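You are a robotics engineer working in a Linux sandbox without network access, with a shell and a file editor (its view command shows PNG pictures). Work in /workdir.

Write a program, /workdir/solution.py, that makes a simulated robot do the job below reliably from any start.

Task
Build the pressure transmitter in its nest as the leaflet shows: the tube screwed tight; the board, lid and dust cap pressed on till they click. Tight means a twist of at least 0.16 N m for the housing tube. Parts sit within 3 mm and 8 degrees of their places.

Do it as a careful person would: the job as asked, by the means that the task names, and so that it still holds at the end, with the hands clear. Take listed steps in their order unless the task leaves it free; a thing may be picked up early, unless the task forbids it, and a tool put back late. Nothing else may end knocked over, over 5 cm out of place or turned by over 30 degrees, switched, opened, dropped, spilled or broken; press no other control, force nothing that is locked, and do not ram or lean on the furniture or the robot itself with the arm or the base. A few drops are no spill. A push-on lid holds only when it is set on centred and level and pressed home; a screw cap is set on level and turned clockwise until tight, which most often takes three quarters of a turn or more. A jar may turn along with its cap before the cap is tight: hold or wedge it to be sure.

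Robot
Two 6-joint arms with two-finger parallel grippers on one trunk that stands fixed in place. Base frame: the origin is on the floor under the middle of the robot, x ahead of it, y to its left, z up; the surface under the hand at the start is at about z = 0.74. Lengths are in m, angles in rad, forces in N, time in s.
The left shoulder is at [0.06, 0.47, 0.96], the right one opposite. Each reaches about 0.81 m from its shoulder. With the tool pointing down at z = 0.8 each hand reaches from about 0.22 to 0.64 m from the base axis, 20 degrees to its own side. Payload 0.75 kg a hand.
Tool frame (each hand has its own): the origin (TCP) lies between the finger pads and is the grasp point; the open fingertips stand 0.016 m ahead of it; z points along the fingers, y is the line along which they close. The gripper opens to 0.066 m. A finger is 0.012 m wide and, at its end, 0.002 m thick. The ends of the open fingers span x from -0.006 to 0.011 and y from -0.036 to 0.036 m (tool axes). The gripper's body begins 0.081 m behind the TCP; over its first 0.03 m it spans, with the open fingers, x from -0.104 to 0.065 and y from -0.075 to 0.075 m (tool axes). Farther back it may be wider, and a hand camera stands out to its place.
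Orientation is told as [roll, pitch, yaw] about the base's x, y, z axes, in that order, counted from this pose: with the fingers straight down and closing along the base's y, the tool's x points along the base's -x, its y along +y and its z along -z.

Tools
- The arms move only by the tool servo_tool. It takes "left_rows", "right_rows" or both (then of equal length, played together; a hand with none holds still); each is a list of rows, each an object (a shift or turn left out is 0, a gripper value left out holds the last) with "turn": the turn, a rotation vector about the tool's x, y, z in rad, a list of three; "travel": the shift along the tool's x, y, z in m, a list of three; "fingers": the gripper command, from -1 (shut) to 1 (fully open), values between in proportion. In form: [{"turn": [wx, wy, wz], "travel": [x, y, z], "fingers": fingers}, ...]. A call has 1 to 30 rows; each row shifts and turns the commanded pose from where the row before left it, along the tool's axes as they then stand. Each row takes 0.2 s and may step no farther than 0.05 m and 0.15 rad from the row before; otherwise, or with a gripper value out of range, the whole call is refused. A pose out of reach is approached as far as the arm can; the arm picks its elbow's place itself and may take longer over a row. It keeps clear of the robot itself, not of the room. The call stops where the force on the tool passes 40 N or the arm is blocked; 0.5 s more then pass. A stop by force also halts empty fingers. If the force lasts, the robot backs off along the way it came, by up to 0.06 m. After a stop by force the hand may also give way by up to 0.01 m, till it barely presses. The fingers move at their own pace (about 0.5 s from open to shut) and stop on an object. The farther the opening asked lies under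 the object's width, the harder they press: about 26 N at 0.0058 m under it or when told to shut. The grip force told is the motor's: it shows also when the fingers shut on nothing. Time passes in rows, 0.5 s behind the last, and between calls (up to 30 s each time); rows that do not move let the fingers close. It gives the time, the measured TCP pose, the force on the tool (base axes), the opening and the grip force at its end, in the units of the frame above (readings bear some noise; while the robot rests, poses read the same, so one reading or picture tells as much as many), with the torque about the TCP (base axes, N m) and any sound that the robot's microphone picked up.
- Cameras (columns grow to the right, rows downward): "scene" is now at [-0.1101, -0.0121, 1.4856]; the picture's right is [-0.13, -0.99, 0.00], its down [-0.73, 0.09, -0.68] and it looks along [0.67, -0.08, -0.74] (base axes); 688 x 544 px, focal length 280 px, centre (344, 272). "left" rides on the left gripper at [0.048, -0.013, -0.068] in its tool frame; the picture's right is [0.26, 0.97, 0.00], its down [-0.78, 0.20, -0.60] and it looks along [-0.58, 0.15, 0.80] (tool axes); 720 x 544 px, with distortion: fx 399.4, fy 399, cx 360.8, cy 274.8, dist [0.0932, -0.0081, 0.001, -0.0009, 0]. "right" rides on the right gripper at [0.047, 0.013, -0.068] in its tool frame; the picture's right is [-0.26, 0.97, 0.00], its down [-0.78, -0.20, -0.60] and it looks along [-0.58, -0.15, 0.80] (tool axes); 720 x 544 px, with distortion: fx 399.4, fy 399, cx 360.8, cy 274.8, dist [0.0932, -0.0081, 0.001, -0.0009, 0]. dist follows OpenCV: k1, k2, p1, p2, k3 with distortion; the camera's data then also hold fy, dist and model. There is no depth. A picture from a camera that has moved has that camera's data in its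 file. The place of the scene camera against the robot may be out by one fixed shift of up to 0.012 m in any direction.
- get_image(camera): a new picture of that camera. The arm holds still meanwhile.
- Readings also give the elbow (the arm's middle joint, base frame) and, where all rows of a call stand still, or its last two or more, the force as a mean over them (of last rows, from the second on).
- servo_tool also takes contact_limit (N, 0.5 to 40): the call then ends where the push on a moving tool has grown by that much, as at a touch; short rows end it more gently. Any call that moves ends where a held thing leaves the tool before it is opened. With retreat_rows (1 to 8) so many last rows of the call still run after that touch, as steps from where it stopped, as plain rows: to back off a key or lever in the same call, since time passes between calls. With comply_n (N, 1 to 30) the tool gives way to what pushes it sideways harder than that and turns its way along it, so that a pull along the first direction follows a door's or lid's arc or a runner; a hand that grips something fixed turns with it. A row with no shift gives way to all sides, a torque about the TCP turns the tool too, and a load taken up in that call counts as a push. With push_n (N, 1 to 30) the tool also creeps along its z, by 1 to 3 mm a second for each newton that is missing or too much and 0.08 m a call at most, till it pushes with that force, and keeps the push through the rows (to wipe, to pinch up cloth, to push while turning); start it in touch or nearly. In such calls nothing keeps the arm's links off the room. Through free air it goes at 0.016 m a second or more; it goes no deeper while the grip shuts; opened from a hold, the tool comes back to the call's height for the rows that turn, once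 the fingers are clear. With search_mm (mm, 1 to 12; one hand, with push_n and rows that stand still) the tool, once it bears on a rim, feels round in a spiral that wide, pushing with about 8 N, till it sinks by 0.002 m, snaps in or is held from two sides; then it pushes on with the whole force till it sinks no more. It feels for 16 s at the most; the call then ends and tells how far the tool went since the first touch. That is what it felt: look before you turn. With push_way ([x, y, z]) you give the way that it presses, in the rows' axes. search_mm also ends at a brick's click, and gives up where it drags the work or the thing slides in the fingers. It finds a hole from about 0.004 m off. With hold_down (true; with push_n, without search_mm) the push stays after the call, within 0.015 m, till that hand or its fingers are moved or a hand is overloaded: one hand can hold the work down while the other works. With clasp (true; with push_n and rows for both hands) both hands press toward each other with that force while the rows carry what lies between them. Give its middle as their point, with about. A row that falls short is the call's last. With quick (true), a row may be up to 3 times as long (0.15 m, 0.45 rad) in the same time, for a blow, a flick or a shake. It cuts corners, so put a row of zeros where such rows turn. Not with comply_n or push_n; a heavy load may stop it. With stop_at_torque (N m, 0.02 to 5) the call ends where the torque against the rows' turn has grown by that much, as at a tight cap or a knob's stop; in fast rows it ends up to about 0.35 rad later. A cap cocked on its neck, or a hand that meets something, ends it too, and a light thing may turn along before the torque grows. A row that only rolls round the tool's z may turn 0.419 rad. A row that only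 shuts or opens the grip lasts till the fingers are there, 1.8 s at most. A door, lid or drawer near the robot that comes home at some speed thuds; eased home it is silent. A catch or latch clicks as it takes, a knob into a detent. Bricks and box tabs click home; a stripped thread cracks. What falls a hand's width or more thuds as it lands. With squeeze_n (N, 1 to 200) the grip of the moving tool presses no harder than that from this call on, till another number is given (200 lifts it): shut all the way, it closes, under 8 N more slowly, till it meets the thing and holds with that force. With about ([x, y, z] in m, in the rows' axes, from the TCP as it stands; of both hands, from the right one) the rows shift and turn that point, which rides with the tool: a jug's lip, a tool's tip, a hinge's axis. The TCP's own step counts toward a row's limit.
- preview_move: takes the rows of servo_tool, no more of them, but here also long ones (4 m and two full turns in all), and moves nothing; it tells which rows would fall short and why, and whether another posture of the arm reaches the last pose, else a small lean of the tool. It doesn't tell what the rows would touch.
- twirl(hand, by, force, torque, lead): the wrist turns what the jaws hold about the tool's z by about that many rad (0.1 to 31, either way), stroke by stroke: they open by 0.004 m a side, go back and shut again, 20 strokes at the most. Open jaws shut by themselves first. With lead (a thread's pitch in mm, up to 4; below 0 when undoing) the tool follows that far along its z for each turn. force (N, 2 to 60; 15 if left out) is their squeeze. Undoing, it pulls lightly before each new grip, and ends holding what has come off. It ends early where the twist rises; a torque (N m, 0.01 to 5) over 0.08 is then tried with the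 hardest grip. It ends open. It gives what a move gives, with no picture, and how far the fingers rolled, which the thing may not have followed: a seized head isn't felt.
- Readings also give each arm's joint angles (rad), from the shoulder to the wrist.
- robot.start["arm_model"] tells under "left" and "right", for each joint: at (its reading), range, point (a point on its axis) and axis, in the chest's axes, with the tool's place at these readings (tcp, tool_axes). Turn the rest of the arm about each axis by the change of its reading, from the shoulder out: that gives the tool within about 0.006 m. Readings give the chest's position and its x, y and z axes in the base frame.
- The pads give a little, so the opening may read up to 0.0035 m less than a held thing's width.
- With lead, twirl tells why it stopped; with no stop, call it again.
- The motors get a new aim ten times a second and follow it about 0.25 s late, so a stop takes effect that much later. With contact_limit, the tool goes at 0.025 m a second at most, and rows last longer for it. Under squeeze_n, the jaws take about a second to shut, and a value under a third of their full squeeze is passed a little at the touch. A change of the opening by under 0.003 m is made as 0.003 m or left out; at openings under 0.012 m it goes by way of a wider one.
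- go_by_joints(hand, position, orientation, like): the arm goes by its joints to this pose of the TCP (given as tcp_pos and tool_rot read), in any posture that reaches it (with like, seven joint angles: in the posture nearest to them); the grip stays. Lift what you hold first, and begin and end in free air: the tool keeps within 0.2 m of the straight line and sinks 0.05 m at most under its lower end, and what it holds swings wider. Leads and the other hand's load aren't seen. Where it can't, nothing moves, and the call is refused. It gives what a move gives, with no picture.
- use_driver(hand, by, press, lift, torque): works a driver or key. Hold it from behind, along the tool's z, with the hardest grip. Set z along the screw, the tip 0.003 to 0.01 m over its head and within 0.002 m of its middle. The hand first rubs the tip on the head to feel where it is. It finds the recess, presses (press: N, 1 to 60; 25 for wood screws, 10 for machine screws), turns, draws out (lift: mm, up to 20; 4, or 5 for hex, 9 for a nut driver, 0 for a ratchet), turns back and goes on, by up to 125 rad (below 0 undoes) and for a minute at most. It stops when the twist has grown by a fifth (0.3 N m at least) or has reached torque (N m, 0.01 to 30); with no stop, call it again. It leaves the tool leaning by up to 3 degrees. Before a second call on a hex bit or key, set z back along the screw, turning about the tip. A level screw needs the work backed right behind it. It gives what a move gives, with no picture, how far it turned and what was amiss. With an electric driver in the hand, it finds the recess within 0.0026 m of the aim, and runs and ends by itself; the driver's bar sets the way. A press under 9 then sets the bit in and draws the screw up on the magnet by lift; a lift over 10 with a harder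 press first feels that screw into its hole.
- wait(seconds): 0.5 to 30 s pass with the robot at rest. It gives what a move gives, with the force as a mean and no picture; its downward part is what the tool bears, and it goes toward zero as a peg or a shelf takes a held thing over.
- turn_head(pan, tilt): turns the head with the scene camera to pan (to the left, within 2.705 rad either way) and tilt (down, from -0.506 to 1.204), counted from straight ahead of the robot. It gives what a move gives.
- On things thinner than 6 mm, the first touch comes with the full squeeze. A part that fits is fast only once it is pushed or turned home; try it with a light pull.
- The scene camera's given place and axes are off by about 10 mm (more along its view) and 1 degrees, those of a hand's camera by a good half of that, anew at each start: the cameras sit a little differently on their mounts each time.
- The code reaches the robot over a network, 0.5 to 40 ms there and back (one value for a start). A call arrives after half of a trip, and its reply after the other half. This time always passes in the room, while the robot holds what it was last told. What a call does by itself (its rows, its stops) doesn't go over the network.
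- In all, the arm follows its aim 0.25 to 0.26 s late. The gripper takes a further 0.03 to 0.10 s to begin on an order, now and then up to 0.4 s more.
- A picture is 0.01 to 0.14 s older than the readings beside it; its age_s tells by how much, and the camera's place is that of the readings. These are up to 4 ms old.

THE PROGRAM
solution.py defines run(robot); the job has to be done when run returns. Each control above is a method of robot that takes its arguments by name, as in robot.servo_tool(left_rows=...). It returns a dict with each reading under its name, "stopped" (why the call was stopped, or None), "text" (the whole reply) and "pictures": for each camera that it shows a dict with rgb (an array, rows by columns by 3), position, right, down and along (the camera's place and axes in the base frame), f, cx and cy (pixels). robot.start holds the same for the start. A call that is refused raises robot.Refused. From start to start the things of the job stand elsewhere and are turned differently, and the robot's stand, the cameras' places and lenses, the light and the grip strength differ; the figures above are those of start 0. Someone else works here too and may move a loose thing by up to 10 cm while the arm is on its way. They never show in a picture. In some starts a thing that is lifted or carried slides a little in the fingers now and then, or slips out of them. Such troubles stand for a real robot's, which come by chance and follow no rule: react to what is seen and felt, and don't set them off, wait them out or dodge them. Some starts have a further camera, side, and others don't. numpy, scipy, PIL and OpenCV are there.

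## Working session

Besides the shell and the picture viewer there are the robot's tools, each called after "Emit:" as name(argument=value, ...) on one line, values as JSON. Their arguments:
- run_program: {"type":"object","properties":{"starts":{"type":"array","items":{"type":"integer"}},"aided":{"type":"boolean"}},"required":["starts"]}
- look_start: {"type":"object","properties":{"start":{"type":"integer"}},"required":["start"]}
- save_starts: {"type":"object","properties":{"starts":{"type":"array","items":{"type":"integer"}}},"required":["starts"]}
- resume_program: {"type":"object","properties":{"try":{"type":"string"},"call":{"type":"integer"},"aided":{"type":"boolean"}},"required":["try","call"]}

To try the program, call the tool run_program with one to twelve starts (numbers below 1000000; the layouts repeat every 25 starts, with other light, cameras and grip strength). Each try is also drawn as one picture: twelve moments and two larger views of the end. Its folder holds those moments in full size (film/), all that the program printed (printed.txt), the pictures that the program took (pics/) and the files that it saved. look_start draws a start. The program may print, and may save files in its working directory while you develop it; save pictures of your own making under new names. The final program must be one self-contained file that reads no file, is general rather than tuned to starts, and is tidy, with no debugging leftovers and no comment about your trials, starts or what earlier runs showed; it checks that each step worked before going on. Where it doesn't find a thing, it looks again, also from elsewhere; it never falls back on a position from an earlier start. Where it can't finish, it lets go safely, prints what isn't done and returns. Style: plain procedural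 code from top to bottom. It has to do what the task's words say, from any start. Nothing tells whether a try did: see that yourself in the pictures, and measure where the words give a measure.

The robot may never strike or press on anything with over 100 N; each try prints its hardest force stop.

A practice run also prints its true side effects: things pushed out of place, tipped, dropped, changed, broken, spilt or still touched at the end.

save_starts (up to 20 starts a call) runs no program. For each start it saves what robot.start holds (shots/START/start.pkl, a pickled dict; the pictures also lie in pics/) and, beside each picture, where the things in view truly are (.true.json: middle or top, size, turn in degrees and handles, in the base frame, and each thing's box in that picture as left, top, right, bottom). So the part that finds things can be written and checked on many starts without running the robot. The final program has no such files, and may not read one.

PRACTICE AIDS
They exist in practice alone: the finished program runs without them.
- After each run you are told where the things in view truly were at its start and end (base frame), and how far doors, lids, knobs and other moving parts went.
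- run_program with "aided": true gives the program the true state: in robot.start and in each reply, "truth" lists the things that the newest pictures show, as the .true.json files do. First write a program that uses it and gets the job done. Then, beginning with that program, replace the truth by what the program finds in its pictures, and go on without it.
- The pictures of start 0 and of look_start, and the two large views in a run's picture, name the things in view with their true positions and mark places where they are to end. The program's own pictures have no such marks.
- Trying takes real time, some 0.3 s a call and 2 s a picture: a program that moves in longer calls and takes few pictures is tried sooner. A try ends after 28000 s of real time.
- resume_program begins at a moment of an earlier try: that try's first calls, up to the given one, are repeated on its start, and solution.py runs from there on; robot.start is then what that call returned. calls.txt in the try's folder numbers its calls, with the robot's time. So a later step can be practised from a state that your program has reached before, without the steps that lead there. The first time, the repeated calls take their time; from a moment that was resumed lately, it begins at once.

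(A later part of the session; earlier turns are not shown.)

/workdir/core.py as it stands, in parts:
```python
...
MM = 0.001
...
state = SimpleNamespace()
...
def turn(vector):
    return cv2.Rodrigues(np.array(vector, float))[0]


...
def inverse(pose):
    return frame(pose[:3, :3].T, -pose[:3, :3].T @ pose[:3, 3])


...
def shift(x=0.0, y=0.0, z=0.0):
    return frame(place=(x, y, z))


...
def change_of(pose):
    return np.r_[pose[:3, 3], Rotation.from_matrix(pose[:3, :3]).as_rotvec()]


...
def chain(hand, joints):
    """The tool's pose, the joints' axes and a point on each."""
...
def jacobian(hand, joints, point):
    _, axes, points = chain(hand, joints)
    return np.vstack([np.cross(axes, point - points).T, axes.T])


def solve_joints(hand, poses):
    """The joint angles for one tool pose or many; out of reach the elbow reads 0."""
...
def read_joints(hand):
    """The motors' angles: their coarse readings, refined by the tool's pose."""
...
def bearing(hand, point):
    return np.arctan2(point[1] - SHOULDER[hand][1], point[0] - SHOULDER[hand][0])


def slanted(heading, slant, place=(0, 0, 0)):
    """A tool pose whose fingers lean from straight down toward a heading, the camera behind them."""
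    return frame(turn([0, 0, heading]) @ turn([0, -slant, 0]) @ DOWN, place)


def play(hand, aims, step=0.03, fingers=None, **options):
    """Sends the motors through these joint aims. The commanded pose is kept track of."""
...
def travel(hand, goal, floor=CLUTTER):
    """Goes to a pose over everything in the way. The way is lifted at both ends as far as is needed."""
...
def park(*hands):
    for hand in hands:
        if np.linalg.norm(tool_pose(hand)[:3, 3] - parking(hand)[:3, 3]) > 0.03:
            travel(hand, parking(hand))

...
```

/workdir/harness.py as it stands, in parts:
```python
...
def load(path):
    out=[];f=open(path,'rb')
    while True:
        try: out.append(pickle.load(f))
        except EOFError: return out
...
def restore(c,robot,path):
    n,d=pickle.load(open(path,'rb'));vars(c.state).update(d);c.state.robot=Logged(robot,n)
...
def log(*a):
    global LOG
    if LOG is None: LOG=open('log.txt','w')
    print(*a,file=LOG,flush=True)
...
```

```bash
cd /workdir && cat runs/017_start1/log.txt | sed 's/F \[.*//' | sed 's/  */ /g'
```

```text
[-0.37 0.23 1.97 0. 0.83 0.08]
0 q [0. 0. 0. 0. 0. 0.] lag [ 6.25 6.61 4.49 -2.6 4.92 7.69] tau/K [ 1.49 -0.44 1.15 -1.41 2.48 -0.45] 
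5 2 q [-0.11 0.16 -0.25 -0.05 -0.15 -0.02] lag [ 6.14 6.77 4.24 -2.65 4.77 5.67] tau/K [ 0.14 -0.99 1.84 -0.29 1.12 -0.09] 
5 2 q [-0.06 0.55 -0.49 0.03 -0.21 -2.01] lag [ 6.19 7.16 4. -2.57 4.72 1.68] tau/K [ 0.56 -4.55 -5.72 -1.39 5.29 0.49] 
5 2 q [-0.13 0.38 0.34 -0. -1.46 -2.03] lag [ 6.12 6.99 4.84 -2.6 3.46 -0.33] tau/K [ 1.5 -3.06 -3.61 -0.79 4.62 -1.15] 
5 2 q [-1.04 0.15 0.26 -0.22 -5.81 4.74] lag [ 5.21 6.76 4.75 -2.81 -0.88 4.44] tau/K [-1.81 -3.15 -4.51 4.04 5.73 6.9 ] 
5 2 q [-1.08 0.38 0.3 -0.38 -5.47 4.77] lag [ 5.17 6.99 4.8 -2.97 -0.55 2.46] tau/K [ 0.37 -3.37 -3.96 1.6 5.73 3.31] 
5 2 q [-1. 0.46 0.6 -0.37 -6.64 4.78] lag [ 5.25 7.07 5.09 -2.97 -1.71 0.48] tau/K [ 0.73 -3.31 -5.81 1.66 6.23 3.34] 
5 2 q [-2.63 0.44 0.93 1.28 -5.36 5.11] lag [ 3.61 7.05 5.43 -1.32 -0.44 -1.19] tau/K [ 0.61 -1.33 3.46 -4.08 -5.07 -9.66] 
5 2 q [-2.65 0.78 0.81 1.31 -5.15 5.11] lag [ 3.6 7.38 5.3 -1.29 -0.22 -3.2 ] tau/K [ 2.08 0.59 4.39 -3.67 -6.39 -9.54] 
5 2 q [-2.65 0.78 0.81 1.31 -5.15 5.11] lag [ 3.6 7.38 5.3 -1.29 -0.22 -5.2 ] tau/K [ 0.78 0.53 4.61 -2.18 -4.29 -2.61] 
5 2 q [-2.86 1.37 0.75 1.21 -3.88 5.07] lag [ 3.38 7.98 5.25 -1.39 1.04 -7.24] tau/K [ 2.16 -0.1 3.26 -3.55 -4.12 -3.97] 
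5 2 q [-2.86 1.37 0.75 1.21 -3.88 5.07] lag [ 3.38 7.98 5.25 -1.39 1.04 -9.24] tau/K [ 1.76 0.54 4.67 -3.12 -4.29 -6.58] 
5 2 q [-2.86 1.99 0.42 1.21 -3.71 5.07] lag [ 3.38 8.6 4.91 -1.39 1.22 -11.24] tau/K [ 1.35 1.37 4.78 -1.87 -4.66 -6.16] 
5 -2 q [-3.05 2.04 0.34 1.13 -3.75 5.04] lag [ 3.2 8.65 4.84 -1.47 1.17 -9.27] tau/K [-0.89 0.63 6.16 -2.22 -3.21 -4.43] 
5 -2 q [-3.05 2.04 0.34 1.13 -3.75 5.04] lag [ 3.2 8.65 4.84 -1.47 1.17 -7.27] tau/K [ 0.78 0.02 4.93 -3.18 -4.37 -5.68] 
5 -2 q [-3.02 2.38 0.01 1.18 -2.02 5.04] lag [ 3.23 8.99 4.5 -1.42 2.91 -5.27] tau/K [ 1.07 -0.04 5.7 -2. -6.43 -5.3 ] 
5 -2 q [-3.21 2.56 -0.67 1.09 -1.31 5.01] lag [ 3.04 9.17 3.82 -1.51 3.61 -3.3 ] tau/K [-0.08 -0.23 5.87 -2.17 -5.11 -4.43] 
5 -2 q [-3.13 2.67 -0.85 1.13 -1.42 5.02] lag [ 3.11 9.28 3.64 -1.47 3.5 -1.28] tau/K [ 0.54 1.4 4.38 -3.06 -4.99 -6.56] 
5 -2 q [-3.13 2.67 -0.85 1.13 -1.42 5.02] lag [ 3.11 9.28 3.64 -1.47 3.5 0.72] tau/K [ 0.1 0.66 3.62 -0.56 -4.5 -2.98] 
5 -2 q [-3.37 3.01 -1.34 1.31 -6.51 5.44] lag [ 2.88 9.62 3.15 -1.29 -1.59 3.13] tau/K [-0.42 -4.63 -6.55 2.71 5.19 5.55] 
5 -2 q [-3.44 2.99 -0.54 1.28 -7.26 5.43] lag [ 2.8 9.6 3.96 -1.32 -2.34 5.12] tau/K [-1.99 -3.71 -6.05 3.78 5.36 7.74] 
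5 -2 q [-3.52 3.09 -0.34 1.24 -7.26 5.41] lag [ 2.73 9.7 4.15 -1.36 -2.33 7.11] tau/K [-0.65 -3.43 -5.79 2.11 4.99 2.6 ] 
5 -2 q [-3.7 3.12 -0.01 -0.66 -7.14 4.65] lag [ 2.55 9.72 4.48 -3.26 -2.21 8.35] tau/K [-0.46 -0.35 -0.01 3.6 -5.58 9.43] 
5 -2 q [-3.77 3.22 0.19 -0.69 -7.13 4.64] lag [ 2.47 9.83 4.68 -3.29 -2.21 10.33] tau/K [ 0.05 0.56 -1.11 4.03 -4.96 5.92] 
5 -2 q [-3.53 3.56 0.06 -1.6 -6.92 3.4 ] lag [ 2.72 10.17 4.55 -4.2 -2. 11.09] tau/K [-1.61 1.61 4.84 4.15 -5.95 6.88] 
4 1.5 q [-3.35 3.52 0.13 -1.52 -6.88 3.43] lag [ 2.9 10.12 4.62 -4.11 -3.45 11.13] tau/K [-0.45 -0.28 2.95 3.13 -5.62 4.71] 
4 1.5 q [-3.28 3.94 -0.36 -1.85 -5.86 2.99] lag [ 2.97 10.54 4.13 -4.45 -3.94 10.68] tau/K [ 0.64 -0.73 -1.25 3.33 -2.52 5.69] 
4 1.5 q [-3.35 4.04 -0.16 -1.88 -5.86 2.97] lag [ 2.9 10.65 4.33 -4.48 -5.43 10.67] tau/K [-0.53 -2.89 -4.87 4.22 -1.86 6.91] 
4 1.5 q [ -3.69 3.13 0.27 2.71 -1.07 -10.85] lag [ 2.56 9.74 4.76 0.11 -2.14 -3.15] tau/K [ 0.36 -0.08 2.81 -3.3 -6.18 -7.59] 
4 1.5 q [ -3.79 3.34 0.3 3.03 -1.2 -10.93] lag [ 2.46 9.95 4.79 0.43 -3.77 -3.24] tau/K [-0.39 1.49 4.28 -1.93 -5.53 -4.38] 
4 1.5 q [ -3.86 3.51 -0.16 2.99 0.17 -10.95] lag [ 2.39 10.12 4.33 0.39 -3.91 -3.25] tau/K [-0.07 -1.37 -3.18 -2.82 -2.97 -3.7 ] 
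4 1.5 q [ -3.75 3.57 0.11 3.04 0.21 -10.93] lag [ 2.5 10.18 4.6 0.44 -5.36 -3.23] tau/K [ 0.14 -0.78 -2.05 -2.58 -3.38 -3.63] 
4 1.5 q [ -3.83 3.8 0.16 3.04 0.54 -10.94] lag [ 2.42 10.4 4.65 0.44 -6.54 -3.25] tau/K [ 2.43 0.65 0.35 -2.93 -1.98 -4.64] 
4 1.5 q [-3.84 3.71 0.85 -0.36 4.05 -1.87] lag [ 2.41 10.32 5.34 -2.96 -4.53 5.83] tau/K [-0.57 -0.14 0.41 1.53 -4.21 5.06] 
4 1.5 q [-3.72 3.53 1.36 -0.69 5.09 -0.3 ] lag [ 2.53 10.13 5.85 -3.29 -4.99 7.39] tau/K [ 0.57 -0.66 -2.52 3.73 -5.87 3.87] 
4 1.5 q [-3.59 3.58 1.86 1.36 8.59 -3.56] lag [ 2.66 10.19 6.35 -1.24 -2.99 4.13] tau/K [ 1.02 0.8 3.19 -2.29 -5.73 -6.28] 
4 1.5 q [-3.66 4.11 0.81 1.32 10.59 -3.57] lag [ 2.59 10.71 5.3 -1.28 -2.49 4.12] tau/K [ 1.34 -0.56 3.21 -2.29 -6.1 -4.43] 
4 -1.5 q [-3.66 4.11 0.81 1.32 10.59 -3.57] lag [ 2.59 10.71 5.3 -1.28 -0.99 4.12] tau/K [ 1.48 0.92 3.74 -1.94 -5.49 -1.53] 
4 -1.5 q [-3.66 4.11 0.81 1.32 10.59 -3.57] lag [ 2.59 10.71 5.3 -1.28 0.51 4.12] tau/K [ 0.33 0.4 2.91 -2.94 -4.78 -5.53] 
4 -1.5 q [-3.77 4.26 0.55 1.27 10.44 -3.59] lag [ 2.48 10.87 5.04 -1.33 1.86 4.1 ] tau/K [-0.97 -1.76 -0.75 1.46 6.31 1.41] 
4 -1.5 q [-3.77 4.26 0.55 1.27 10.44 -3.59] lag [ 2.48 10.87 5.04 -1.33 3.36 4.1 ] tau/K [-1.03 -3.38 -1.95 2.23 6.43 6.27] 
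4 -1.5 q [-3.7 4.09 1.01 1.31 9.07 -3.58] lag [ 2.55 10.7 5.5 -1.29 3.5 4.11] tau/K [ 0.61 -1.06 0.36 3.48 5.69 8.48] 
4 -1.5 q [-3.45 4.15 0.9 0.96 8.8 0.01] lag [ 2.8 10.75 5.39 -1.64 4.73 7.71] tau/K [-1.21 0.83 5.92 1.61 -1.82 -1.41] 
4 -1.5 q [-3.38 4.04 0.7 1. 8.8 0.03] lag [ 2.87 10.64 5.19 -1.6 6.23 7.72] tau/K [ 0.08 -0.08 4.9 2.99 2.1 6.45] 
4 -1.5 q [-3.42 4.31 0.27 0.98 8.55 0.02] lag [ 2.83 10.91 4.76 -1.62 7.47 7.71] tau/K [0.81 0.92 7.42 2.87 2.31 6.41] 
4 -1.5 q [-3.71 5.09 -0.64 0.84 8.88 -0.04] lag [ 2.54 11.69 3.85 -1.76 9.31 7.66] tau/K [ 0.68 -0.41 4.4 2.15 1.52 4.34] 
4 -1.5 q [-2.97 5.03 -0.78 1.25 1.84 -0.19] lag [ 3.28 11.63 3.71 -1.35 3.77 7.5 ] tau/K [-1.17 -1.42 -4.47 -2.53 5.78 -4.41] 
4 -1.5 q [-2.97 4.67 -0.19 1.25 1.2 -0.19] lag [ 3.28 11.28 4.3 -1.35 4.63 7.5 ] tau/K [-0.3 -1.02 -3.11 -3.5 4.26 -3.81] 
4 -1.5 q [-2.97 4.67 -0.19 1.25 1.2 -0.19] lag [ 3.28 11.28 4.3 -1.35 6.13 7.5 ] tau/K [ 0.28 -1.52 -3.32 -2.59 5.29 -4.44] 
4 -1.5 q [-3.13 4.67 -0.19 1.58 1.2 -1.77] lag [ 3.12 11.28 4.3 -1.02 7.63 5.93] tau/K [ 1.56 -0.13 -0.58 -3.86 4.05 -5.76] 
4 -1.5 q [-3.24 5.18 -1.04 1.53 1.69 -1.78] lag [ 3.01 11.79 3.45 -1.07 9.62 5.91] tau/K [ 0.71 0.66 4.12 -0.29 0.7 -1. ] 
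4 -1.5 q [-4.2 5.25 -0.99 2.41 -5.53 -2.22] lag [ 2.05 11.86 3.5 -0.19 3.89 5.47] tau/K [ 0.31 -0.75 -2.39 -2.01 5.45 -4.25] 
4 -1.5 q [-4.27 4.84 -0.33 2.54 -6.34 -2. ] lag [ 1.98 11.45 4.16 -0.06 4.59 5.69] tau/K [ 0.93 0.24 1.09 -4.16 3.55 -6.83] 
2 1.5 q [-4.19 5.31 -1.1 2.57 -5.8 -1.99] lag [ 2.06 11.91 1.89 -0.03 5.12 5.71] tau/K [ 1.37 -0.98 0.25 -1.95 3.14 -5.18] 
2 1.5 q [ -3.92 4.43 0.38 2.45 -10.72 -2.17] lag [ 2.33 11.04 1.87 -0.15 0.21 5.52] tau/K [ 0.32 -3.76 -8.93 -3.31 5.7 -6.54] 
2 1.5 q [ -3.99 4.53 0.58 2.42 -10.72 -2.18] lag [ 2.26 11.14 0.57 -0.18 0.21 5.51] tau/K [ 0.67 -4.28 -8.65 -2.78 5.78 -5.44] 
2 1.5 q [ -3.86 4.76 0.62 -1.95 -10.36 2.11] lag [ 2.39 11.37 -0.89 -4.54 0.56 9.8 ] tau/K [-0.87 0.81 1.09 4.22 -4.26 6.93] 
2 1.5 q [ -3.9 4.25 2.98 -2.13 -10.01 2.87] lag [ 2.35 10.86 -0.03 -4.73 0.92 10.57] tau/K [-0.57 -3.54 -7.89 2.76 3.26 2.76] 
2 1.5 q [ -3.6 4.86 3.86 1.35 -10.58 -8.87] lag [ 2.65 11.46 -0.65 -1.25 0.34 -1.17] tau/K [-1.15 -1.41 -4.89 -1.87 -4.21 -2.5 ] 
2 1.5 q [ -3.97 4.92 4.17 2.67 -10.11 -9.2 ] lag [ 2.28 11.53 -1.84 0.07 0.81 -1.5 ] tau/K [ 0.39 -1.17 -3.3 -1.51 -4.04 -3.31] 
2 1.5 q [ -4.04 5.25 4.38 2.64 -10.21 -9.21] lag [ 2.2 11.86 -3.13 0.04 0.71 -1.52] tau/K [ 1.58 -2.71 -4.58 -4.54 -2.97 -4.3 ] 
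2 1.5 q [ -4.25 5.35 6.85 2.23 -10.3 -9.18] lag [ 1.99 11.96 -2.16 -0.37 0.62 -1.49] tau/K [ 0.65 -3.92 -6.47 -1.29 5.82 -3.09] 
2 1.5 q [ -4.21 5.52 7.31 2.24 -10.26 -9.18] lag [ 2.03 12.13 -3.2 -0.36 0.67 -1.48] tau/K [ 0.12 -3.29 -7.74 -3.67 5.95 -4.78] 
2 1.5 q [ -3.83 5.51 12.15 2.42 -13.72 -9.11] lag [ 2.41 12.12 0.14 -0.18 -2.79 -1.42] tau/K [-0.16 -4.59 -7.45 -2.65 5.61 -2.61] 
2 1.5 q [ -3.98 5.51 12.53 2.35 -13.61 -9.14] lag [ 2.27 12.11 -0.98 -0.25 -2.69 -1.45] tau/K [ 0.84 -4.34 -8.35 -1.15 6.07 0.63] 
2 1.5 q [ -4.9 5.51 13.71 4.98 -13.86 -14.06] lag [ 1.35 12.11 -1.3 2.38 -2.94 -6.36] tau/K [-0.2 -1.56 -6. -3.05 -2.97 -4.7 ] 
2 1.5 q [ -4.86 5.24 14.15 4.99 -13.61 -14.05] lag [ 1.39 11.84 -2.36 2.4 -2.68 -6.36] tau/K [-0.51 -2.38 -5.61 -2.41 -1.93 -6.31] 
2 1.5 q [ -3.4 5.5 17.98 -0.21 -13.05 1.95] lag [ 2.85 12.11 -0.02 -2.81 -2.12 9.65] tau/K [-0.48 -2.21 -7.37 2.47 -2.73 8.1 ] 
2 1.5 q [ -3.59 5.03 19.48 2.85 -12.18 -8.85] lag [ 2.65 11.64 -0.03 0.25 -1.25 -1.15] tau/K [-0.16 -0.34 -2.52 -3.18 -6.35 -4.74] 
2 -1.5 q [ -3.57 4.88 19.78 2.9 -11.6 -8.84] lag [ 2.68 11.49 1.77 0.3 -0.68 -1.15] tau/K [ 0.71 -0.07 0.19 -4.19 -5.61 -5.94] 
2 -1.5 q [ -3.64 5.27 19.33 2.86 -10.34 -8.85] lag [ 2.61 11.88 2.82 0.26 0.58 -1.16] tau/K [-1.06 0.08 -0.16 -1.03 -5.24 -1.31] 
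2 -1.5 q [-3.51 5.92 18.73 2.78 -7.04 -9.06] lag [ 2.74 12.52 3.72 0.18 3.88 -1.37] tau/K [ 0.08 1.24 4.54 -3.22 -6.02 -2.85] 
2 -1.5 q [-3.51 5.92 18.73 2.78 -7.04 -9.06] lag [ 2.74 12.52 5.22 0.18 3.88 -1.37] tau/K [ 0.12 -0.49 0.81 4.38 2.34 8.68] 
2 -1.5 q [-3.55 6.31 17.69 2.76 -6.55 -9.07] lag [ 2.7 12.92 5.68 0.17 4.37 -1.37] tau/K [ 1.28 2.95 7.67 3. -5.82 3.53] 
2 -1.5 q [-3.47 5.97 17.49 2.8 -6.44 -9.05] lag [ 2.78 12.58 6.98 0.2 4.49 -1.36] tau/K [-1.55 4.77 11.8 2.34 -5.7 2.43] 
2 -1.5 q [-3.84 5.35 14.94 2.78 -5. -8.89] lag [ 2.41 11.96 5.93 0.18 5.93 -1.19] tau/K [-0.49 2.55 10.95 3.72 -5.45 4.69] 
2 -1.5 q [ -4.5 5.73 14.45 3.53 -12.35 -11.95] lag [ 1.75 12.33 6.94 0.93 -1.43 -4.25] tau/K [-0.74 -1.88 -1.35 -2.66 5.2 -3.49] 
2 -1.5 q [ -4.61 5.88 14.19 3.48 -12.5 -11.97] lag [ 1.64 12.49 8.18 0.88 -1.57 -4.27] tau/K [ 0.38 1.38 2.13 -3.04 -0.58 -4.63] 
2 -1.5 q [ -4.9 5.74 14. 3.32 -12.9 -12.02] lag [ 1.35 12.35 9.49 0.72 -1.98 -4.32] tau/K [ 0.14 3.09 8.84 -1.9 -2.68 -0.64] 
2 -1.5 q [ -4.93 5.92 12.95 3.3 -12.3 -12.02] lag [ 1.31 12.53 9.94 0.7 -1.38 -4.33] tau/K [ 0.86 3.65 8.82 -3.16 -3.55 -3.81] 
2 -1.5 q [ -4.86 6.03 12.77 3.33 -12.41 -12.01] lag [ 1.39 12.64 11.26 0.73 -1.49 -4.32] tau/K [ 0.32 2.97 9.82 -1.32 -5.32 -1.42] 
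2 -1.5 q [ -5.28 5.63 7.56 3.14 -6.48 -12.08] lag [ 0.97 12.24 7.55 0.54 4.44 -4.39] tau/K [-0.89 3.26 11.24 -2.52 -5.69 -4.56] 
2 -1.5 q [ -5.16 5.67 5.89 3.42 -10.2 -8.59] lag [ 1.08 12.28 7.38 0.82 0.72 -0.9 ] tau/K [ 0.57 3.05 8.22 3.75 -3.84 5.74] 
2 -1.5 q [ -5.27 5.39 5.61 3.37 -10.14 -8.61] lag [ 0.97 11.99 8.6 0.77 0.79 -0.92] tau/K [-0.35 3.56 8.46 4.22 -4.66 5.89] 
2 -1.5 q [-5.07 5.29 5.04 3.13 -6.67 -9.03] lag [ 1.18 11.9 9.53 0.53 4.26 -1.34] tau/K [-0.46 5.67 11.9 2.31 -6.94 6.13] 
2 -1.5 q [ -5.19 5.81 3.82 3.48 -6.29 -10.6 ] lag [ 1.06 12.42 9.81 0.88 4.64 -2.9 ] tau/K [ 0.13 0.9 4.12 -3.03 4.25 -1.81] 
2 -1.5 q [ -5.15 6.19 3.2 3.5 -6.65 -10.59] lag [ 1.1 12.8 10.69 0.9 4.27 -2.9 ] tau/K [ 1.49 1.13 4.63 -1.9 2.48 -2.4 ] 
2 -1.5 q [ -5.22 6.06 1.11 3.42 -7.31 -10.6 ] lag [ 1.03 12.67 10.1 0.83 3.61 -2.91] tau/K [ 0.09 3.56 10.06 -2.21 -1.57 -0.76] 
2 -1.5 q [ -5.51 6.26 -0.32 4.74 -6.83 -10.92] lag [ 0.73 12.86 10.17 2.15 4.1 -3.22] tau/K [ 0.41 3.33 9.54 -1.97 -4.04 -5.32] 
```

```bash
cd /workdir && cat > t5.py <<'E'
import core as c, numpy as np,re,sys
from scipy.spatial.transform import Rotation as Ro
np.set_printoptions(precision=1,suppress=True,linewidth=200)
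Ls=open('runs/017_start1/log.txt').read().splitlines()
import harness as H
from core import state
L=H.load('runs/017_start1/replies.pkl')
state.reply=[r for n,k,r in L if n=='wait'][0];q0=c.read_joints('left')
np.set_printoptions(precision=1,suppress=True,linewidth=200)
for l in Ls[1:]:
    v=[np.array([float(x) for x in re.split('[ ,]+',m.strip())]) for m in re.findall(r'\[([^\]]*)\]',l)]
    q=q0+v[0]/1000;cmd=q-v[1]/1000;tk=v[2].copy()
    tk[1]-=0.45*tk[2]*0
    aim=q-tk/1000
    A=c.chain('left',aim)[0];C=c.chain('left',cmd)[0]
    if l is Ls[1]: A0,C0=A,C
    print(l[:7],'cmdrot',c.change_of(C@c.inverse(C0))[3:]*1000,'aimrot',c.change_of(A@c.inverse(A0))[3:]*1000,'err j',(aim-cmd)*1000,'pos',(A[:3,3]-C[:3,3])*1000)
E
python3 t5.py | head -54
```

```text
0 q [0. cmdrot [0. 0. 0.] aimrot [0. 0. 0.] err j [ 4.8  7.1  3.3 -1.2  2.4  8.1] pos [-1.6  2.5 -3.7]
5 2 q [ cmdrot [ 0.2 -0.1 -2. ] aimrot [-0.6  1.3  2.3] err j [ 6.   7.8  2.4 -2.4  3.7  5.8] pos [-1.5  2.7 -3.8]
5 2 q [ cmdrot [ 0.5 -0.2 -4. ] aimrot [2.6 7.6 3.8] err j [ 5.6 11.7  9.7 -1.2 -0.6  1.2] pos [-3.6  3.6 -7.1]
5 2 q [ cmdrot [ 0.7 -0.3 -5.9] aimrot [1.  4.4 1.5] err j [ 4.6 10.1  8.4 -1.8 -1.2  0.8] pos [-3.1  2.9 -6.1]
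5 2 q [ cmdrot [ 0.9 -0.3 -7.9] aimrot [-4.6  1.5  8.2] err j [ 7.   9.9  9.3 -6.9 -6.6 -2.5] pos [-2.3  2.8 -6.2]
5 2 q [ cmdrot [ 1.1 -0.4 -9.9] aimrot [-2.4  1.   1. ] err j [ 4.8 10.4  8.8 -4.6 -6.3 -0.8] pos [-2.4  2.2 -6.2]
5 2 q [ cmdrot [  1.4  -0.5 -11.9] aimrot [-2.3  1.4  0.8] err j [ 4.5 10.4 10.9 -4.6 -7.9 -2.9] pos [-2.9  2.3 -6.8]
5 2 q [ cmdrot [  1.6  -0.6 -13.9] aimrot [  5.2   0.3 -18.3] err j [3.  8.4 2.  2.8 4.6 8.5] pos [-1.7  2.4 -3.9]
5 2 q [ cmdrot [  1.8  -0.7 -15.9] aimrot [  4.5  -0.6 -19.4] err j [1.5 6.8 0.9 2.4 6.2 6.3] pos [-1.7  1.7 -3. ]
5 2 q [ cmdrot [  2.1  -0.8 -17.9] aimrot [  1.9  -2.  -10.4] err j [ 2.8  6.8  0.7  0.9  4.1 -2.6] pos [-1.1  1.8 -3. ]
5 2 q [ cmdrot [  2.3  -0.9 -19.8] aimrot [  4.3   0.9 -14. ] err j [ 1.2  8.1  2.   2.2  5.2 -3.3] pos [-2.1  1.7 -3.8]
5 2 q [ cmdrot [  2.5  -0.9 -21.8] aimrot [  3.5  -0.8 -16. ] err j [ 1.6  7.4  0.6  1.7  5.3 -2.7] pos [-1.5  1.6 -3.2]
5 2 q [ cmdrot [  2.7  -1.  -23.8] aimrot [  2.5  -0.5 -14.4] err j [ 2.   7.2  0.1  0.5  5.9 -5.1] pos [-1.4  1.5 -3. ]
5 -2 q  cmdrot [  2.5  -0.9 -21.8] aimrot [  1.8  -2.6 -10.8] err j [ 4.1  8.  -1.3  0.8  4.4 -4.8] pos [-0.4  2.  -2.9]
5 -2 q  cmdrot [  2.3  -0.9 -19.9] aimrot [  3.7  -0.1 -14.2] err j [ 2.4  8.6 -0.1  1.7  5.5 -1.6] pos [-1.3  1.8 -3.5]
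5 -2 q  cmdrot [  2.1  -0.8 -17.9] aimrot [  3.9   3.1 -13.5] err j [ 2.2  9.  -1.2  0.6  9.3  0. ] pos [-1.8  1.7 -3.4]
5 -2 q  cmdrot [  1.8  -0.7 -15.9] aimrot [  3.5   2.1 -11.6] err j [ 3.1  9.4 -2.1  0.7  8.7  1.1] pos [-1.2  1.9 -3.3]
5 -2 q  cmdrot [  1.6  -0.6 -13.9] aimrot [  4.3   1.4 -14.9] err j [ 2.6  7.9 -0.7  1.6  8.5  5.3] pos [-1.5  2.  -3.1]
5 -2 q  cmdrot [  1.4  -0.5 -11.9] aimrot [ 2.4  3.2 -9.4] err j [ 3.   8.6  0.  -0.9  8.   3.7] pos [-1.9  1.9 -3.6]
5 -2 q  cmdrot [ 1.1 -0.4 -9.9] aimrot [-0.6  4.9  0.8] err j [ 3.3 14.2  9.7 -4.  -6.8 -2.4] pos [-3.2  2.  -8. ]
5 -2 q  cmdrot [ 0.9 -0.3 -7.9] aimrot [-2.2  3.8  5.1] err j [ 4.8 13.3 10.  -5.1 -7.7 -2.6] pos [-2.9  2.3 -7.7]
5 -2 q  cmdrot [ 0.7 -0.3 -5.9] aimrot [-0.4  3.3 -2.4] err j [ 3.4 13.1  9.9 -3.5 -7.3  4.5] pos [-3.   2.1 -7.6]
5 -2 q  cmdrot [ 0.5 -0.2 -4. ] aimrot [-2.9  6.6  6.8] err j [ 3.  10.1  4.5 -6.9  3.4 -1.1] pos [-3.   1.4 -5.2]
5 -2 q  cmdrot [ 0.2 -0.1 -2. ] aimrot [-2.9  6.5  3. ] err j [ 2.4  9.3  5.8 -7.3  2.7  4.4] pos [-3.4  1.2 -5.2]
5 -2 q  cmdrot [0. 0. 0.] aimrot [-6.   1.7  7.7] err j [ 4.3  8.6 -0.3 -8.3  4.   4.2] pos [-1.2  1.  -3.4]
4 1.5 q cmdrot [0.6 1.4 0. ] aimrot [-3.7  4.6  3.9] err j [ 3.4 10.4  1.7 -7.2  2.2  6.4] pos [-1.8  1.  -4.6]
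4 1.5 q cmdrot [1.1 2.8 0. ] aimrot [-3.3  7.1  4.6] err j [ 2.3 11.3  5.4 -7.8 -1.4  5. ] pos [-2.7  0.8 -5.8]
4 1.5 q cmdrot [1.7 4.2 0. ] aimrot [-2.1 12.5  7.5] err j [ 3.4 13.5  9.2 -8.7 -3.6  3.8] pos [-3.8  1.6 -7.6]
4 1.5 q cmdrot [2.2 5.6 0. ] aimrot [ 6.4  7.1 -1.6] err j [2.2 9.8 2.  3.4 4.  4.4] pos [-1.8  2.2 -4.4]
4 1.5 q cmdrot [2.8 6.9 0. ] aimrot [4.  4.2 3. ] err j [2.9 8.5 0.5 2.4 1.8 1.1] pos [-0.7  1.9 -3.5]
4 1.5 q cmdrot [3.4 8.3 0. ] aimrot [ 7.8 12.2  2.8] err j [ 2.5 11.5  7.5  3.2 -0.9  0.4] pos [-3.   2.7 -6.4]
4 1.5 q cmdrot [3.9 9.7 0. ] aimrot [ 7.3 11.4  2.8] err j [ 2.4 11.   6.7  3.  -2.   0.4] pos [-2.4  2.4 -6. ]
4 1.5 q cmdrot [ 4.5 11.1  0. ] aimrot [ 6.   6.9 -0.7] err j [-0.   9.7  4.3  3.4 -4.6  1.4] pos [-1.3  1.1 -4.8]
4 1.5 q cmdrot [ 5.  12.5  0.1] aimrot [ 2.6 15.9  7.5] err j [ 3.  10.5  4.9 -4.5 -0.3  0.8] pos [-2.4  1.5 -5.4]
4 1.5 q cmdrot [ 5.6 13.9  0.1] aimrot [ 3.4 22.6  5.3] err j [ 2.  10.8  8.4 -7.   0.9  3.5] pos [-4.2  1.3 -6.4]
4 1.5 q cmdrot [ 6.2 15.3  0.1] aimrot [ 8.9 16.9 -6.6] err j [ 1.6  9.4  3.2  1.1  2.7 10.4] pos [-2.2  1.7 -4.5]
4 1.5 q cmdrot [ 6.7 16.7  0.1] aimrot [ 9.9 19.9 -5.2] err j [ 1.2 11.3  2.1  1.   3.6  8.6] pos [-2.2  1.6 -5. ]
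4 -1.5  cmdrot [ 6.2 15.3  0.1] aimrot [ 8.4 17.7 -2.2] err j [1.1 9.8 1.6 0.7 4.5 5.7] pos [-2.1  1.4 -4.3]
4 -1.5  cmdrot [ 5.6 13.9  0.1] aimrot [ 9.7 17.8 -5.6] err j [ 2.3 10.3  2.4  1.7  5.3  9.6] pos [-2.3  2.1 -4.7]
4 -1.5  cmdrot [ 5.  12.5  0. ] aimrot [ 3.7 14.3  5.1] err j [ 3.5 12.6  5.8 -2.8 -4.5  2.7] pos [-2.   1.8 -6.3]
4 -1.5  cmdrot [ 4.5 11.1  0. ] aimrot [ 3.6 17.2 10.4] err j [ 3.5 14.2  7.  -3.6 -3.1 -2.2] pos [-2.9  2.  -7.3]
4 -1.5  cmdrot [3.9 9.7 0. ] aimrot [ 0.7 13.  11.8] err j [ 1.9 11.8  5.1 -4.8 -2.2 -4.4] pos [-2.4  1.  -5.9]
4 -1.5  cmdrot [3.4 8.3 0. ] aimrot [ 3.  11.8 -0.5] err j [ 4.   9.9 -0.5 -3.3  6.6  9.1] pos [-1.5  1.8 -3.9]
4 -1.5  cmdrot [2.8 7.  0. ] aimrot [ 0.4 10.4  6.9] err j [ 2.8 10.7  0.3 -4.6  4.1  1.3] pos [-1.7  1.1 -4.4]
4 -1.5  cmdrot [2.2 5.6 0. ] aimrot [-1.1  6.5  6. ] err j [ 2.  10.  -2.7 -4.5  5.2  1.3] pos [-0.9  0.5 -3.3]
4 -1.5  cmdrot [1.7 4.2 0. ] aimrot [ 1.5 11.2  3.5] err j [ 1.9 12.1 -0.6 -3.9  7.8  3.3] pos [-2.3  1.1 -4.8]
4 -1.5  cmdrot [1.1 2.8 0. ] aimrot [ 5.6  7.9 -5.5] err j [ 4.5 13.1  8.2  1.2 -2.  11.9] pos [-3.   3.2 -7.2]
4 -1.5  cmdrot [0.6 1.4 0. ] aimrot [ 6.   7.  -6.3] err j [ 3.6 12.3  7.4  2.2  0.4 11.3] pos [-3.1  3.1 -6.8]
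4 -1.5  cmdrot [-0. -0. -0.] aimrot [ 5.3  7.  -7. ] err j [ 3.  12.8  7.6  1.2  0.8 11.9] pos [-3.5  2.8 -7. ]
4 -1.5  cmdrot [-0.6 -1.4  0. ] aimrot [ 5.4  3.8 -9.1] err j [ 1.6 11.4  4.9  2.8  3.6 11.7] pos [-3.   2.3 -5.8]
4 -1.5  cmdrot [-1.1 -2.8 -0. ] aimrot [ 1.5  3.2 -1.5] err j [ 2.3 11.1 -0.7 -0.8  8.9  6.9] pos [-2.1  1.7 -4.4]
4 -1.5  cmdrot [-1.7 -4.2 -0. ] aimrot [ 2.3 -1.3 -6.4] err j [ 1.7 12.6  5.9  1.8 -1.6  9.7] pos [-2.5  2.  -6.5]
4 -1.5  cmdrot [-2.2 -5.6 -0. ] aimrot [  3.1  -5.  -11.2] err j [ 1.  11.2  3.1  4.1  1.  12.5] pos [-1.9  1.8 -5.2]
2 1.5 q cmdrot [-1.7 -4.2 -0. ] aimrot [ 2.3 -1.8 -8.7] err j [ 0.7 12.9  1.6  1.9  2.  10.9] pos [-1.9  1.3 -5.5]Exception ignored on flushing sys.stdout:
BrokenPipeError: [Errno 32] Broken pipe
```

```bash
cd /workdir && cat > solution.py <<'E'
import sys; sys.path.insert(0,'/workdir')
import core as c, harness as H, numpy as np, time
from core import state,shift,MM,inverse
from scipy.spatial.transform import Rotation
def run(robot):
    H.restore(c,robot,'/workdir/runs/011_start1/ck_stock.pkl');r=state.robot
    hand='left';c.park('right')
    p=state.things['nest'][:3,3]+[0,0,0.09];b=c.bearing(hand,p)
    c.travel(hand,c.slanted(b,0.3,p))
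    state.reply=r.wait(seconds=15.0);q0=c.read_joints(hand);H.log(q0);T0=c.chain(hand,q0)[0];Rb=c.turn([0,0,b])
    def show(tag):
        q=c.read_joints(hand);T=c.chain(hand,q)[0];J=c.jacobian(hand,q,T[:3,3]);R=state.reply
        tau=np.r_[(J[:3].T@R['left_wrist_force'])[:3],(J[3:].T@R['left_torque'])[3:]]
        np.set_printoptions(precision=1)
        H.log(tag,'p',Rb.T@(T-T0)[:3,3]*1000,'q',(q-q0)*1000,'lag',(q-state.aim[hand])*1000,'err',(q-state.aim[hand]-tau/c.STIFFNESS)*1000)
    show('0')
    for j,ds in ((0,[.3]*14+[-.3]*22),(1,[.5]*8+[-.5]*10),(2,[-.6]*12)):
        for d in ds:
            A=c.chain(hand,state.aim[hand])[0];a=c.solve_joints(hand,shift(*(Rb[:,j]*d*MM))@A);c.play(hand,[a,a]);show(f'{j} {d}')
E
```

```text
(no output)
```

Emit:
resume_program(try="011_start1", call=59)

```text
start 1: the program ran to its end; ended at 182 s after 69 calls; force stops 0; side effects: none; picture: runs/018_start1/film.png
truly, at the start (base frame, m): pressure port middle [0.543, 0.083, 0.766], turned -62.0 degrees; sealing gasket middle [0.438, 0.134, 0.772], turned -91.0 degrees; measuring cell middle [0.451, 0.256, 0.747], turned -76.0 degrees; board carrier middle [0.513, -0.044, 0.752], turned 55.0 degrees; circuit board middle [0.438, 0.099, 0.781], turned -91.0 degrees; housing tube middle [0.414, -0.259, 0.761], turned -66.0 degrees; connector lid middle [0.445, -0.16, 0.754], turned 113.0 degrees; dust cap middle [0.515, -0.115, 0.748], turned 138.0 degrees; parts holder middle [0.438, 0.144, 0.757], turned -91.0 degrees
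truly, at the end (base frame, m): pressure port middle [0.543, 0.083, 0.766], turned -62.0 degrees; sealing gasket middle [0.438, 0.134, 0.772], turned -91.0 degrees; measuring cell middle [0.451, 0.256, 0.747], turned -76.0 degrees; circuit board middle [0.438, 0.099, 0.781], turned -91.0 degrees; housing tube middle [0.414, -0.259, 0.761], turned -66.0 degrees; connector lid middle [0.445, -0.16, 0.754], turned 113.0 degrees; dust cap middle [0.515, -0.115, 0.748], turned 138.0 degrees; parts holder middle [0.438, 0.144, 0.757], turned -91.0 degrees; transmitter leaflet middle [0.712, -0.105, 0.873], turned -88.0 degrees
```

```bash
cd /workdir && cat runs/018_start1/log.txt | sed 's/  */ /g'
```

```text
[-0.88 0.86 1.01 0. 0.97 0.08]
0 p [0. 0. 0.] q [0. 0. 0. 0. 0. 0.] lag [-0.2 5.4 17.8 -1.3 -0.7 2.6] err [ 1.7 7.2 14.5 -4.5 -2.1 -5.1]
0 0.3 p [0.1 0. 0. ] q [ 0. 0.2 -0.3 0. -0.3 0. ] lag [-0.1 4.3 20.1 -1.3 -2.2 2.5] err [ 1.4 -0.7 3.7 -2.7 -0. -1.9]
0 0.3 p [ 0.2 -0. 0.1] q [-0.1 0.1 -0.5 -0. -0.3 -0. ] lag [-0.2 2.9 22.5 -1.4 -3.5 2.5] err [ 0.5 0.1 8. -3. -3.1 -0.5]
0 0.3 p [ 2.2 -0.1 0. ] q [ -0.1 7.3 -13.4 -0.1 3.2 -0. ] lag [-0.3 8.7 12.1 -1.4 -1.2 2.5] err [ 1.1 2.5 -6.1 -3.4 4.7 1.9]
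0 0.3 p [ 2.2 -0.1 0. ] q [ -0.1 7.3 -13.4 -0.1 3.2 -0. ] lag [-0.3 7.4 14.6 -1.4 -2.4 2.5] err [ 1.6 2.3 -2.4 -4.1 3.8 0.5]
0 0.3 p [ 2.3 -0.1 0.1] q [ -0.1 7.3 -13.7 -0.1 3. -0. ] lag [-0.3 6. 16.9 -1.4 -3.8 2.5] err [-1. 1.3 1.6 -3.2 1.5 -1.4]
0 0.3 p [ 2.5 -0.1 0.1] q [ -0.2 7.9 -14.9 0.2 3.5 -1.6] lag [-0.3 5.3 18.3 -1.1 -4.6 0.9] err [-0.2 3. 5.4 -2.2 0.4 -1.6]
0 0.3 p [ 3.2 -0. -0.1] q [ -0.1 12.6 -23.5 0.2 8.7 -1.5] lag [-0.3 8.6 12.3 -1.1 -0.6 0.9] err [-0.3 2.5 -5.2 -2.9 5.8 -3.8]
0 0.3 p [ 3.3 -0. -0.1] q [ -0. 12.7 -23.8 0.2 8.5 -1.5] lag [-0.2 7.5 14.6 -1.1 -2.1 0.9] err [-0.4 2.2 -2.4 -2.9 4.4 -2.2]
0 0.3 p [ 3.4 -0. -0.1] q [ -0. 12.9 -24.1 0.2 8.2 -1.5] lag [-0.2 6.3 16.9 -1.1 -3.6 0.9] err [-1.4 3.6 3. -3. 2.1 -2.3]
0 0.3 p [ 4.3 0. -0.3] q [ 0.1 17.1 -31.6 0.1 11.7 -2. ] lag [-0.2 9.1 12. -1.2 -1.4 0.4] err [-0.9 4.1 -5.1 -3.2 4.6 -6.2]
0 0.3 p [ 4.4 0.1 -0.3] q [ 0.2 17.2 -31.7 0.1 11.5 -2. ] lag [-0. 7.9 14.5 -1.2 -2.8 0.5] err [ 0.7 2.3 -2.2 -2.3 2. -4.7]
0 0.3 p [ 4.9 0.1 -0.6] q [ 0.1 20.8 -37.9 0.1 15.2 -2. ] lag [-0.1 10.1 11. -1.1 -0.4 0.4] err [ 1.4 4.9 -6.4 -2.3 6. -2.9]
0 0.3 p [ 5.2 0.1 -0.8] q [ 0.2 23.1 -41.5 0.1 17.2 -2. ] lag [-0.1 11. 10. -1.1 0.3 0.4] err [-1.1 7.1 -5.9 -3. 5.9 -0.1]
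0 0.3 p [ 5.7 0.1 -0.2] q [ 0.2 24.6 -46.7 0.2 20.9 -1.9] lag [ 0. 11.1 7.5 -1.1 2.7 0.4] err [ -0.4 3.2 -11.7 -2.7 9.7 -2.5]
0 -0.3 p [ 5.8 0.1 -0.2] q [ 0.3 24.8 -47. 0.2 20.6 -1.9] lag [ 0. 12.7 4.5 -1.1 3.7 0.5] err [ 2.1 8.6 -10.1 -2.2 9.1 0.6]
0 -0.3 p [ 5.8 0.1 -0.3] q [ 0.3 25. -47. 0.2 20.5 -1.9] lag [ 0. 14.2 1.9 -1.1 4.9 0.5] err [-1. 15.5 1.5 -1.1 3.3 3.1]
0 -0.3 p [ 5.8 0.2 -0.4] q [ 0.3 25. -46.9 0.2 20.6 -1.9] lag [ 0.1 15.7 -0.6 -1.1 6.2 0.5] err [ 1.2 19.3 -0.3 -2. 4.3 -1.1]
0 -0.3 p [ 5.8 0.2 -0.5] q [ 0.3 25.2 -46.9 0.2 20.5 -1.9] lag [ 0.1 17.2 -3.2 -1.1 7.4 0.5] err [-2.6 18.8 -3.7 -0.4 5.4 1.9]
0 -0.3 p [ 5.4 0.2 -1.4] q [ 0.3 25.6 -44.8 0.2 19.1 -1.9] lag [ 0.1 19. -3.8 -1.1 7.2 0.5] err [-2.3 27.1 7.5 -0.7 3.3 0.7]
0 -0.3 p [ 5.3 0.2 -1.6] q [ 0.3 25.9 -44.7 0.3 19.3 -1.7] lag [ 0.1 20.6 -6.3 -1. 8.7 0.8] err [-0.6 25. 3. -0.6 3.7 1.9]
0 -0.3 p [ 5.1 0.2 -1.8] q [ 0.3 25.5 -43.5 0.3 18.7 -1.7] lag [ 0.1 21.6 -7.7 -1. 9.3 0.8] err [ 1.1 28. 1.6 -3.5 5.4 -0.3]
0 -0.3 p [ 3.6 0.1 -4.1] q [ 0.2 25.2 -35.6 0.4 15.6 -1.7] lag [-0. 22.6 -2.4 -1. 7.5 0.8] err [ 0.1 28.9 10.4 -1.9 1.9 -3.5]
0 -0.3 p [ 3.5 0.2 -4.2] q [ 0.3 24.7 -34.2 0.4 14.5 -1.7] lag [ 0.1 23.4 -3.5 -0.9 7.6 0.8] err [ 3.2 30.3 8.6 -1.6 1.9 0.2]
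0 -0.3 p [ 3.4 0.2 -4.3] q [ 0.3 24.7 -33.9 0.4 14.6 -1.7] lag [ 0.1 24.8 -5.8 -0.9 9. 0.8] err [ 0.7 28.6 4.6 -1.6 3.9 1.1]
0 -0.3 p [ 2.1 0.2 -7.1] q [ 0.3 24.9 -25.2 0. 8.2 -1.6] lag [ 0.1 26.3 0.3 -1.3 3.8 0.9] err [ 3.9 28.7 11.4 -3.6 -1.2 -1.8]
0 -0.3 p [ 2.1 0.2 -7.1] q [ 0.4 24.8 -25. 0.1 8.4 -1.6] lag [ 0.2 27.6 -2.1 -1.3 5.2 0.9] err [ 0.2 35. 12.4 -2.7 0.1 -1.1]
0 -0.3 p [ 1.9 0.2 -7.2] q [ 0.3 24.6 -24.2 0.1 8.2 -1.6] lag [ 0.2 28.7 -3.9 -1.3 6.2 0.9] err [ 0.3 32.4 7.9 -2. 0.4 -2.3]
0 -0.3 p [ 0.9 0.4 -8.9] q [ 0.6 24.6 -19.2 0.2 6.3 -1.5] lag [ 0.4 30. -1.3 -1.1 5.6 1. ] err [ 0. 33.4 12.9 -2.5 -0.2 -0.9]
0 -0.3 p [ 0.9 0.4 -8.9] q [ 0.6 24.4 -18.4 0.2 5.2 -1.5] lag [ 0.4 31.1 -3.2 -1.1 5.6 1. ] err [ 0.5 36.8 12. -1. -0.3 -0.6]
0 -0.3 p [ -0.3 0.4 -10.2] q [ 0.5 23.8 -13.6 0.3 4.9 -1.5] lag [ 0.4 31.8 -0.8 -1.1 6.6 1. ] err [ 1.2 36.2 15.8 -1.3 0.1 1.7]
0 -0.3 p [ -0.3 0.4 -10.2] q [ 0.5 23.5 -12.9 0.3 3.7 -1.5] lag [ 0.4 32.9 -2.7 -1.1 6.6 1.1] err [ 1.9 35.1 10.6 -2.7 -0.1 -0.2]
0 -0.3 p [ -0.3 0.4 -10.1] q [ 0.6 23.3 -12.7 0.3 3.9 -1.5] lag [ 0.5 34. -5. -1.1 8. 1.1] err [-0. 34.1 5.9 -1.9 2.9 0.4]
0 -0.3 p [ -1.8 0.3 -12.4] q [ 0.4 23. -4.8 0.3 0. -1.6] lag [ 0.3 34.9 0.4 -1.1 5.3 1.1] err [-0.8 40.1 18.4 -3.2 -0.8 0.3]
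0 -0.3 p [ -2.8 0.3 -14. ] q [ 0.4 22.2 1.9 0.1 -4. -2. ] lag [ 0.3 35.5 4.6 -1.2 2.5 0.6] err [ 1.2 40.2 22.2 -3.1 -2.6 -4.3]
0 -0.3 p [ -2.8 0.4 -13.8] q [ 0.5 21.7 2.2 0.2 -4.2 -2. ] lag [ 0.4 36.3 2.5 -1.2 3.5 0.6] err [-0.9 37.2 14.4 -0.4 0.8 0.4]
0 -0.3 p [ -2.8 0.4 -13.6] q [ 0.7 21.3 2.3 -0.2 -4. -1.9] lag [ 0.6 37.2 0. -1.6 4.9 0.8] err [ 1.4 39.2 12.5 -4.4 2.8 -0.4]
1 0.5 p [ -2.8 0.4 -13.6] q [ 0.6 21.3 2.4 -0.2 -3.9 -1.9] lag [-0.4 37.2 0.1 -1.3 5. -0.3] err [ 1.7 35.8 9.4 -2.5 2.4 -1.2]
1 0.5 p [ -2.9 1. -13.7] q [ 1.5 20.8 3.8 0.1 -5.3 -1.7] lag [-0.4 36.7 1.5 -0.6 3.7 -1.2] err [-1. 35.6 11.5 -2.8 0.1 -2.8]
1 0.5 p [ -3. 1.9 -13.3] q [ 3.1 19.6 4.6 -0.2 -4.9 0.2] lag [ 0.3 35.6 2.3 -0.5 4. -0.4] err [-0.9 36.4 14.6 -2.6 0.1 -1.9]
1 0.5 p [ -3.1 1.9 -13.2] q [ 3.2 19.4 4.8 -0.2 -4.7 0.2] lag [-0.6 35.3 2.4 -0.2 4.3 -1.4] err [-1. 35. 12.7 -1.1 0.1 -2.2]
1 0.5 p [ -3. 2.7 -13. ] q [ 4.6 19.2 4.5 -0.3 -4.9 1.3] lag [-0.1 35.2 2.1 0. 4.1 -1.4] err [ 0.8 36. 13.4 -3.3 1.4 -3.8]
1 0.5 p [ -2.9 2.7 -12.8] q [ 4.6 18.9 4.5 -0.3 -4.7 1.3] lag [-1. 34.8 2.1 0.4 4.3 -2.4] err [ 0.3 33.7 10.5 -3.1 2. -3.2]
1 0.5 p [ -3.1 3.7 -12.9] q [ 6.3 18.2 6.1 -1.1 -5.6 3.3] lag [-0.1 34.1 3.7 0. 3.4 -1.4] err [ 1. 34.1 12.7 -2.7 1.8 -3.5]
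1 0.5 p [ -3. 4.9 -12.7] q [ 8.3 18.1 5.7 -1.2 -5.8 5.3] lag [ 0.9 34. 3.3 0.2 3.2 -0.5] err [ 2.8 34. 12.3 -2.7 -0.9 -2.7]
1 -0.5 p [ -3.1 4.9 -12.9] q [ 8.2 17.7 7.3 -1.2 -7. 5.3] lag [ 1.8 33.6 4.9 -0.1 2. 0.5] err [ 0.8 35.6 18.9 -1.6 -1.2 1.2]
1 -0.5 p [ -3.2 4.9 -12.7] q [ 8.3 17.2 7.4 -1.2 -6.7 5.3] lag [ 2.8 33.2 5. -0.5 2.3 1.6] err [ 1.9 31.5 15.2 -2.8 0.8 -1. ]
1 -0.5 p [ -3.2 4.8 -12.5] q [ 8.1 16.8 7.7 -1.3 -6.7 5.3] lag [ 3.5 32.7 5.3 -0.9 2.3 2.6] err [ 4.2 34.1 18.3 -1. 1. 4.3]
1 -0.5 p [ -3.2 4.8 -12.4] q [ 8.1 16.6 7.7 -1.3 -6.6 5.3] lag [ 4.4 32.5 5.3 -1.2 2.4 3.7] err [ 3.2 32.3 15.6 -2.6 1.9 -1.6]
1 -0.5 p [ -3.1 4.8 -12.2] q [ 8.1 16.3 7.7 -1.3 -6.4 5.3] lag [ 5.3 32.2 5.3 -1.6 2.5 4.8] err [ 5.2 33.2 17. -3.3 1.7 0. ]
1 -0.5 p [ -3. 4.6 -12.1] q [ 7.8 16.2 7.6 -1.3 -6.7 3.2] lag [ 5.9 32.1 5.3 -2. 2.2 3.7] err [ 3.9 26.9 3.6 -2.5 6.1 -1.8]
1 -0.5 p [ -3. 4.5 -11.8] q [ 7.6 15.8 7.4 -0.9 -6.6 3.1] lag [ 6.5 31.7 5.1 -2. 2.3 4.7] err [ 3.6 26.9 4.7 -2. 6.1 4.7]
1 -0.5 p [ -2.9 4.3 -11.6] q [ 7.3 15.2 7.7 -1. -6.9 3. ] lag [ 7.1 31.1 5.5 -2.4 2. 5.7] err [ 8.4 29.1 5.9 -1.8 5.1 4.5]
1 -0.5 p [ -2.8 3. -11.1] q [ 5.2 14.5 7.7 -1.5 -6.7 1.1] lag [ 6. 30.3 5.4 -3.3 2.2 4.8] err [ 4.4 30.4 12.9 -1.4 4.2 6.2]
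1 -0.5 p [ -2.8 3. -10.9] q [ 5.2 14.1 7.7 -1.5 -6.5 1.1] lag [ 6.9 30. 5.5 -3.6 2.4 5.9] err [ 7.1 27.6 10.9 -3.9 2.8 2.2]
2 -0.6 p [ -2.8 2.6 -10.7] q [ 4.6 14. 7.3 -1.6 -5.9 0.2] lag [ 6.3 29. 4.5 -3.7 4.3 5. ] err [ 7.2 23. 0.1 -1. 6.2 7. ]
2 -0.6 p [ -2.7 2.5 -10.6] q [ 4.5 13.8 7.5 -1.6 -6.6 0.2] lag [ 6.2 28.1 4.1 -3.7 5. 5. ] err [ 6.2 29.6 13. -3.4 1.3 3.5]
2 -0.6 p [ -2.5 2.4 -10.5] q [ 4.2 13.9 7. -1.3 -6.9 0.1] lag [ 5.9 27.4 3. -3.4 6.1 4.9] err [ 2.7 29.2 11. -2.9 0.3 4.4]
2 -0.6 p [ -2.3 2.4 -10.4] q [ 4.1 13.4 7.8 -1.2 -8.8 0. ] lag [ 5.8 26.1 3.2 -3.3 5.5 4.8] err [ 7.2 29.8 12.2 -1.8 -0.6 7.6]
2 -0.6 p [ -2.1 2.3 -10.2] q [ 4.1 13.5 7.5 -1.4 -9.4 0. ] lag [ 5.8 25.4 2.3 -3.5 6.3 4.9] err [ 4.6 28.3 7.9 -1.5 0.1 9.8]
2 -0.6 p [ -1.9 2.3 -10.1] q [ 4. 13. 7.9 -1. -10.7 -0. ] lag [ 5.7 24.3 2.1 -3.2 6.4 4.8] err [ 4.6 25.5 5.7 -3.2 0.8 2.1]
2 -0.6 p [ -1.8 2.2 -10. ] q [ 3.9 12.8 8.3 -1.1 -12.1 -0.1] lag [ 5.6 23.2 2. -3.2 6.3 4.8] err [ 2.3 22.1 0.3 -3.5 0.5 1.9]
2 -0.6 p [-1.5 2.2 -9.9] q [ 3.9 13. 7.8 -1. -12.8 0.2] lag [ 5.6 22.6 0.9 -3.2 7. 5. ] err [ 3.8 23.6 -0.4 -0. 1.5 8.2]
2 -0.6 p [-1.4 2.1 -9.9] q [ 3.8 13.1 7.7 -1.1 -12.9 0.1] lag [ 5.5 21.9 0.1 -3.2 8.3 5. ] err [ 2.6 21.5 -1.7 -0.7 2.2 8.6]
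2 -0.6 p [-0.5 2.1 -9.9] q [ 3.8 12.9 9.2 -1.3 -20.1 -0.1] lag [ 5.5 20.9 1.1 -3.4 2.4 4.7] err [ 4.2 27.1 11. -2.9 -3.4 4.2]
2 -0.6 p [ -0.5 2. -10. ] q [ 3.7 13. 9.3 -1.3 -20.1 -0.1] lag [ 5.3 20.2 0.7 -3.5 3.8 4.7] err [ 4.3 25. 10.3 -1.2 -2. 4.7]
2 -0.6 p [ -0.3 2. -10. ] q [ 3.7 13.2 9.2 -1.3 -21.4 -0.1] lag [ 5.4 19.6 -0. -3.5 3.8 4.7] err [ 3.2 26.7 12.4 -1.7 -1.6 7. ]
```

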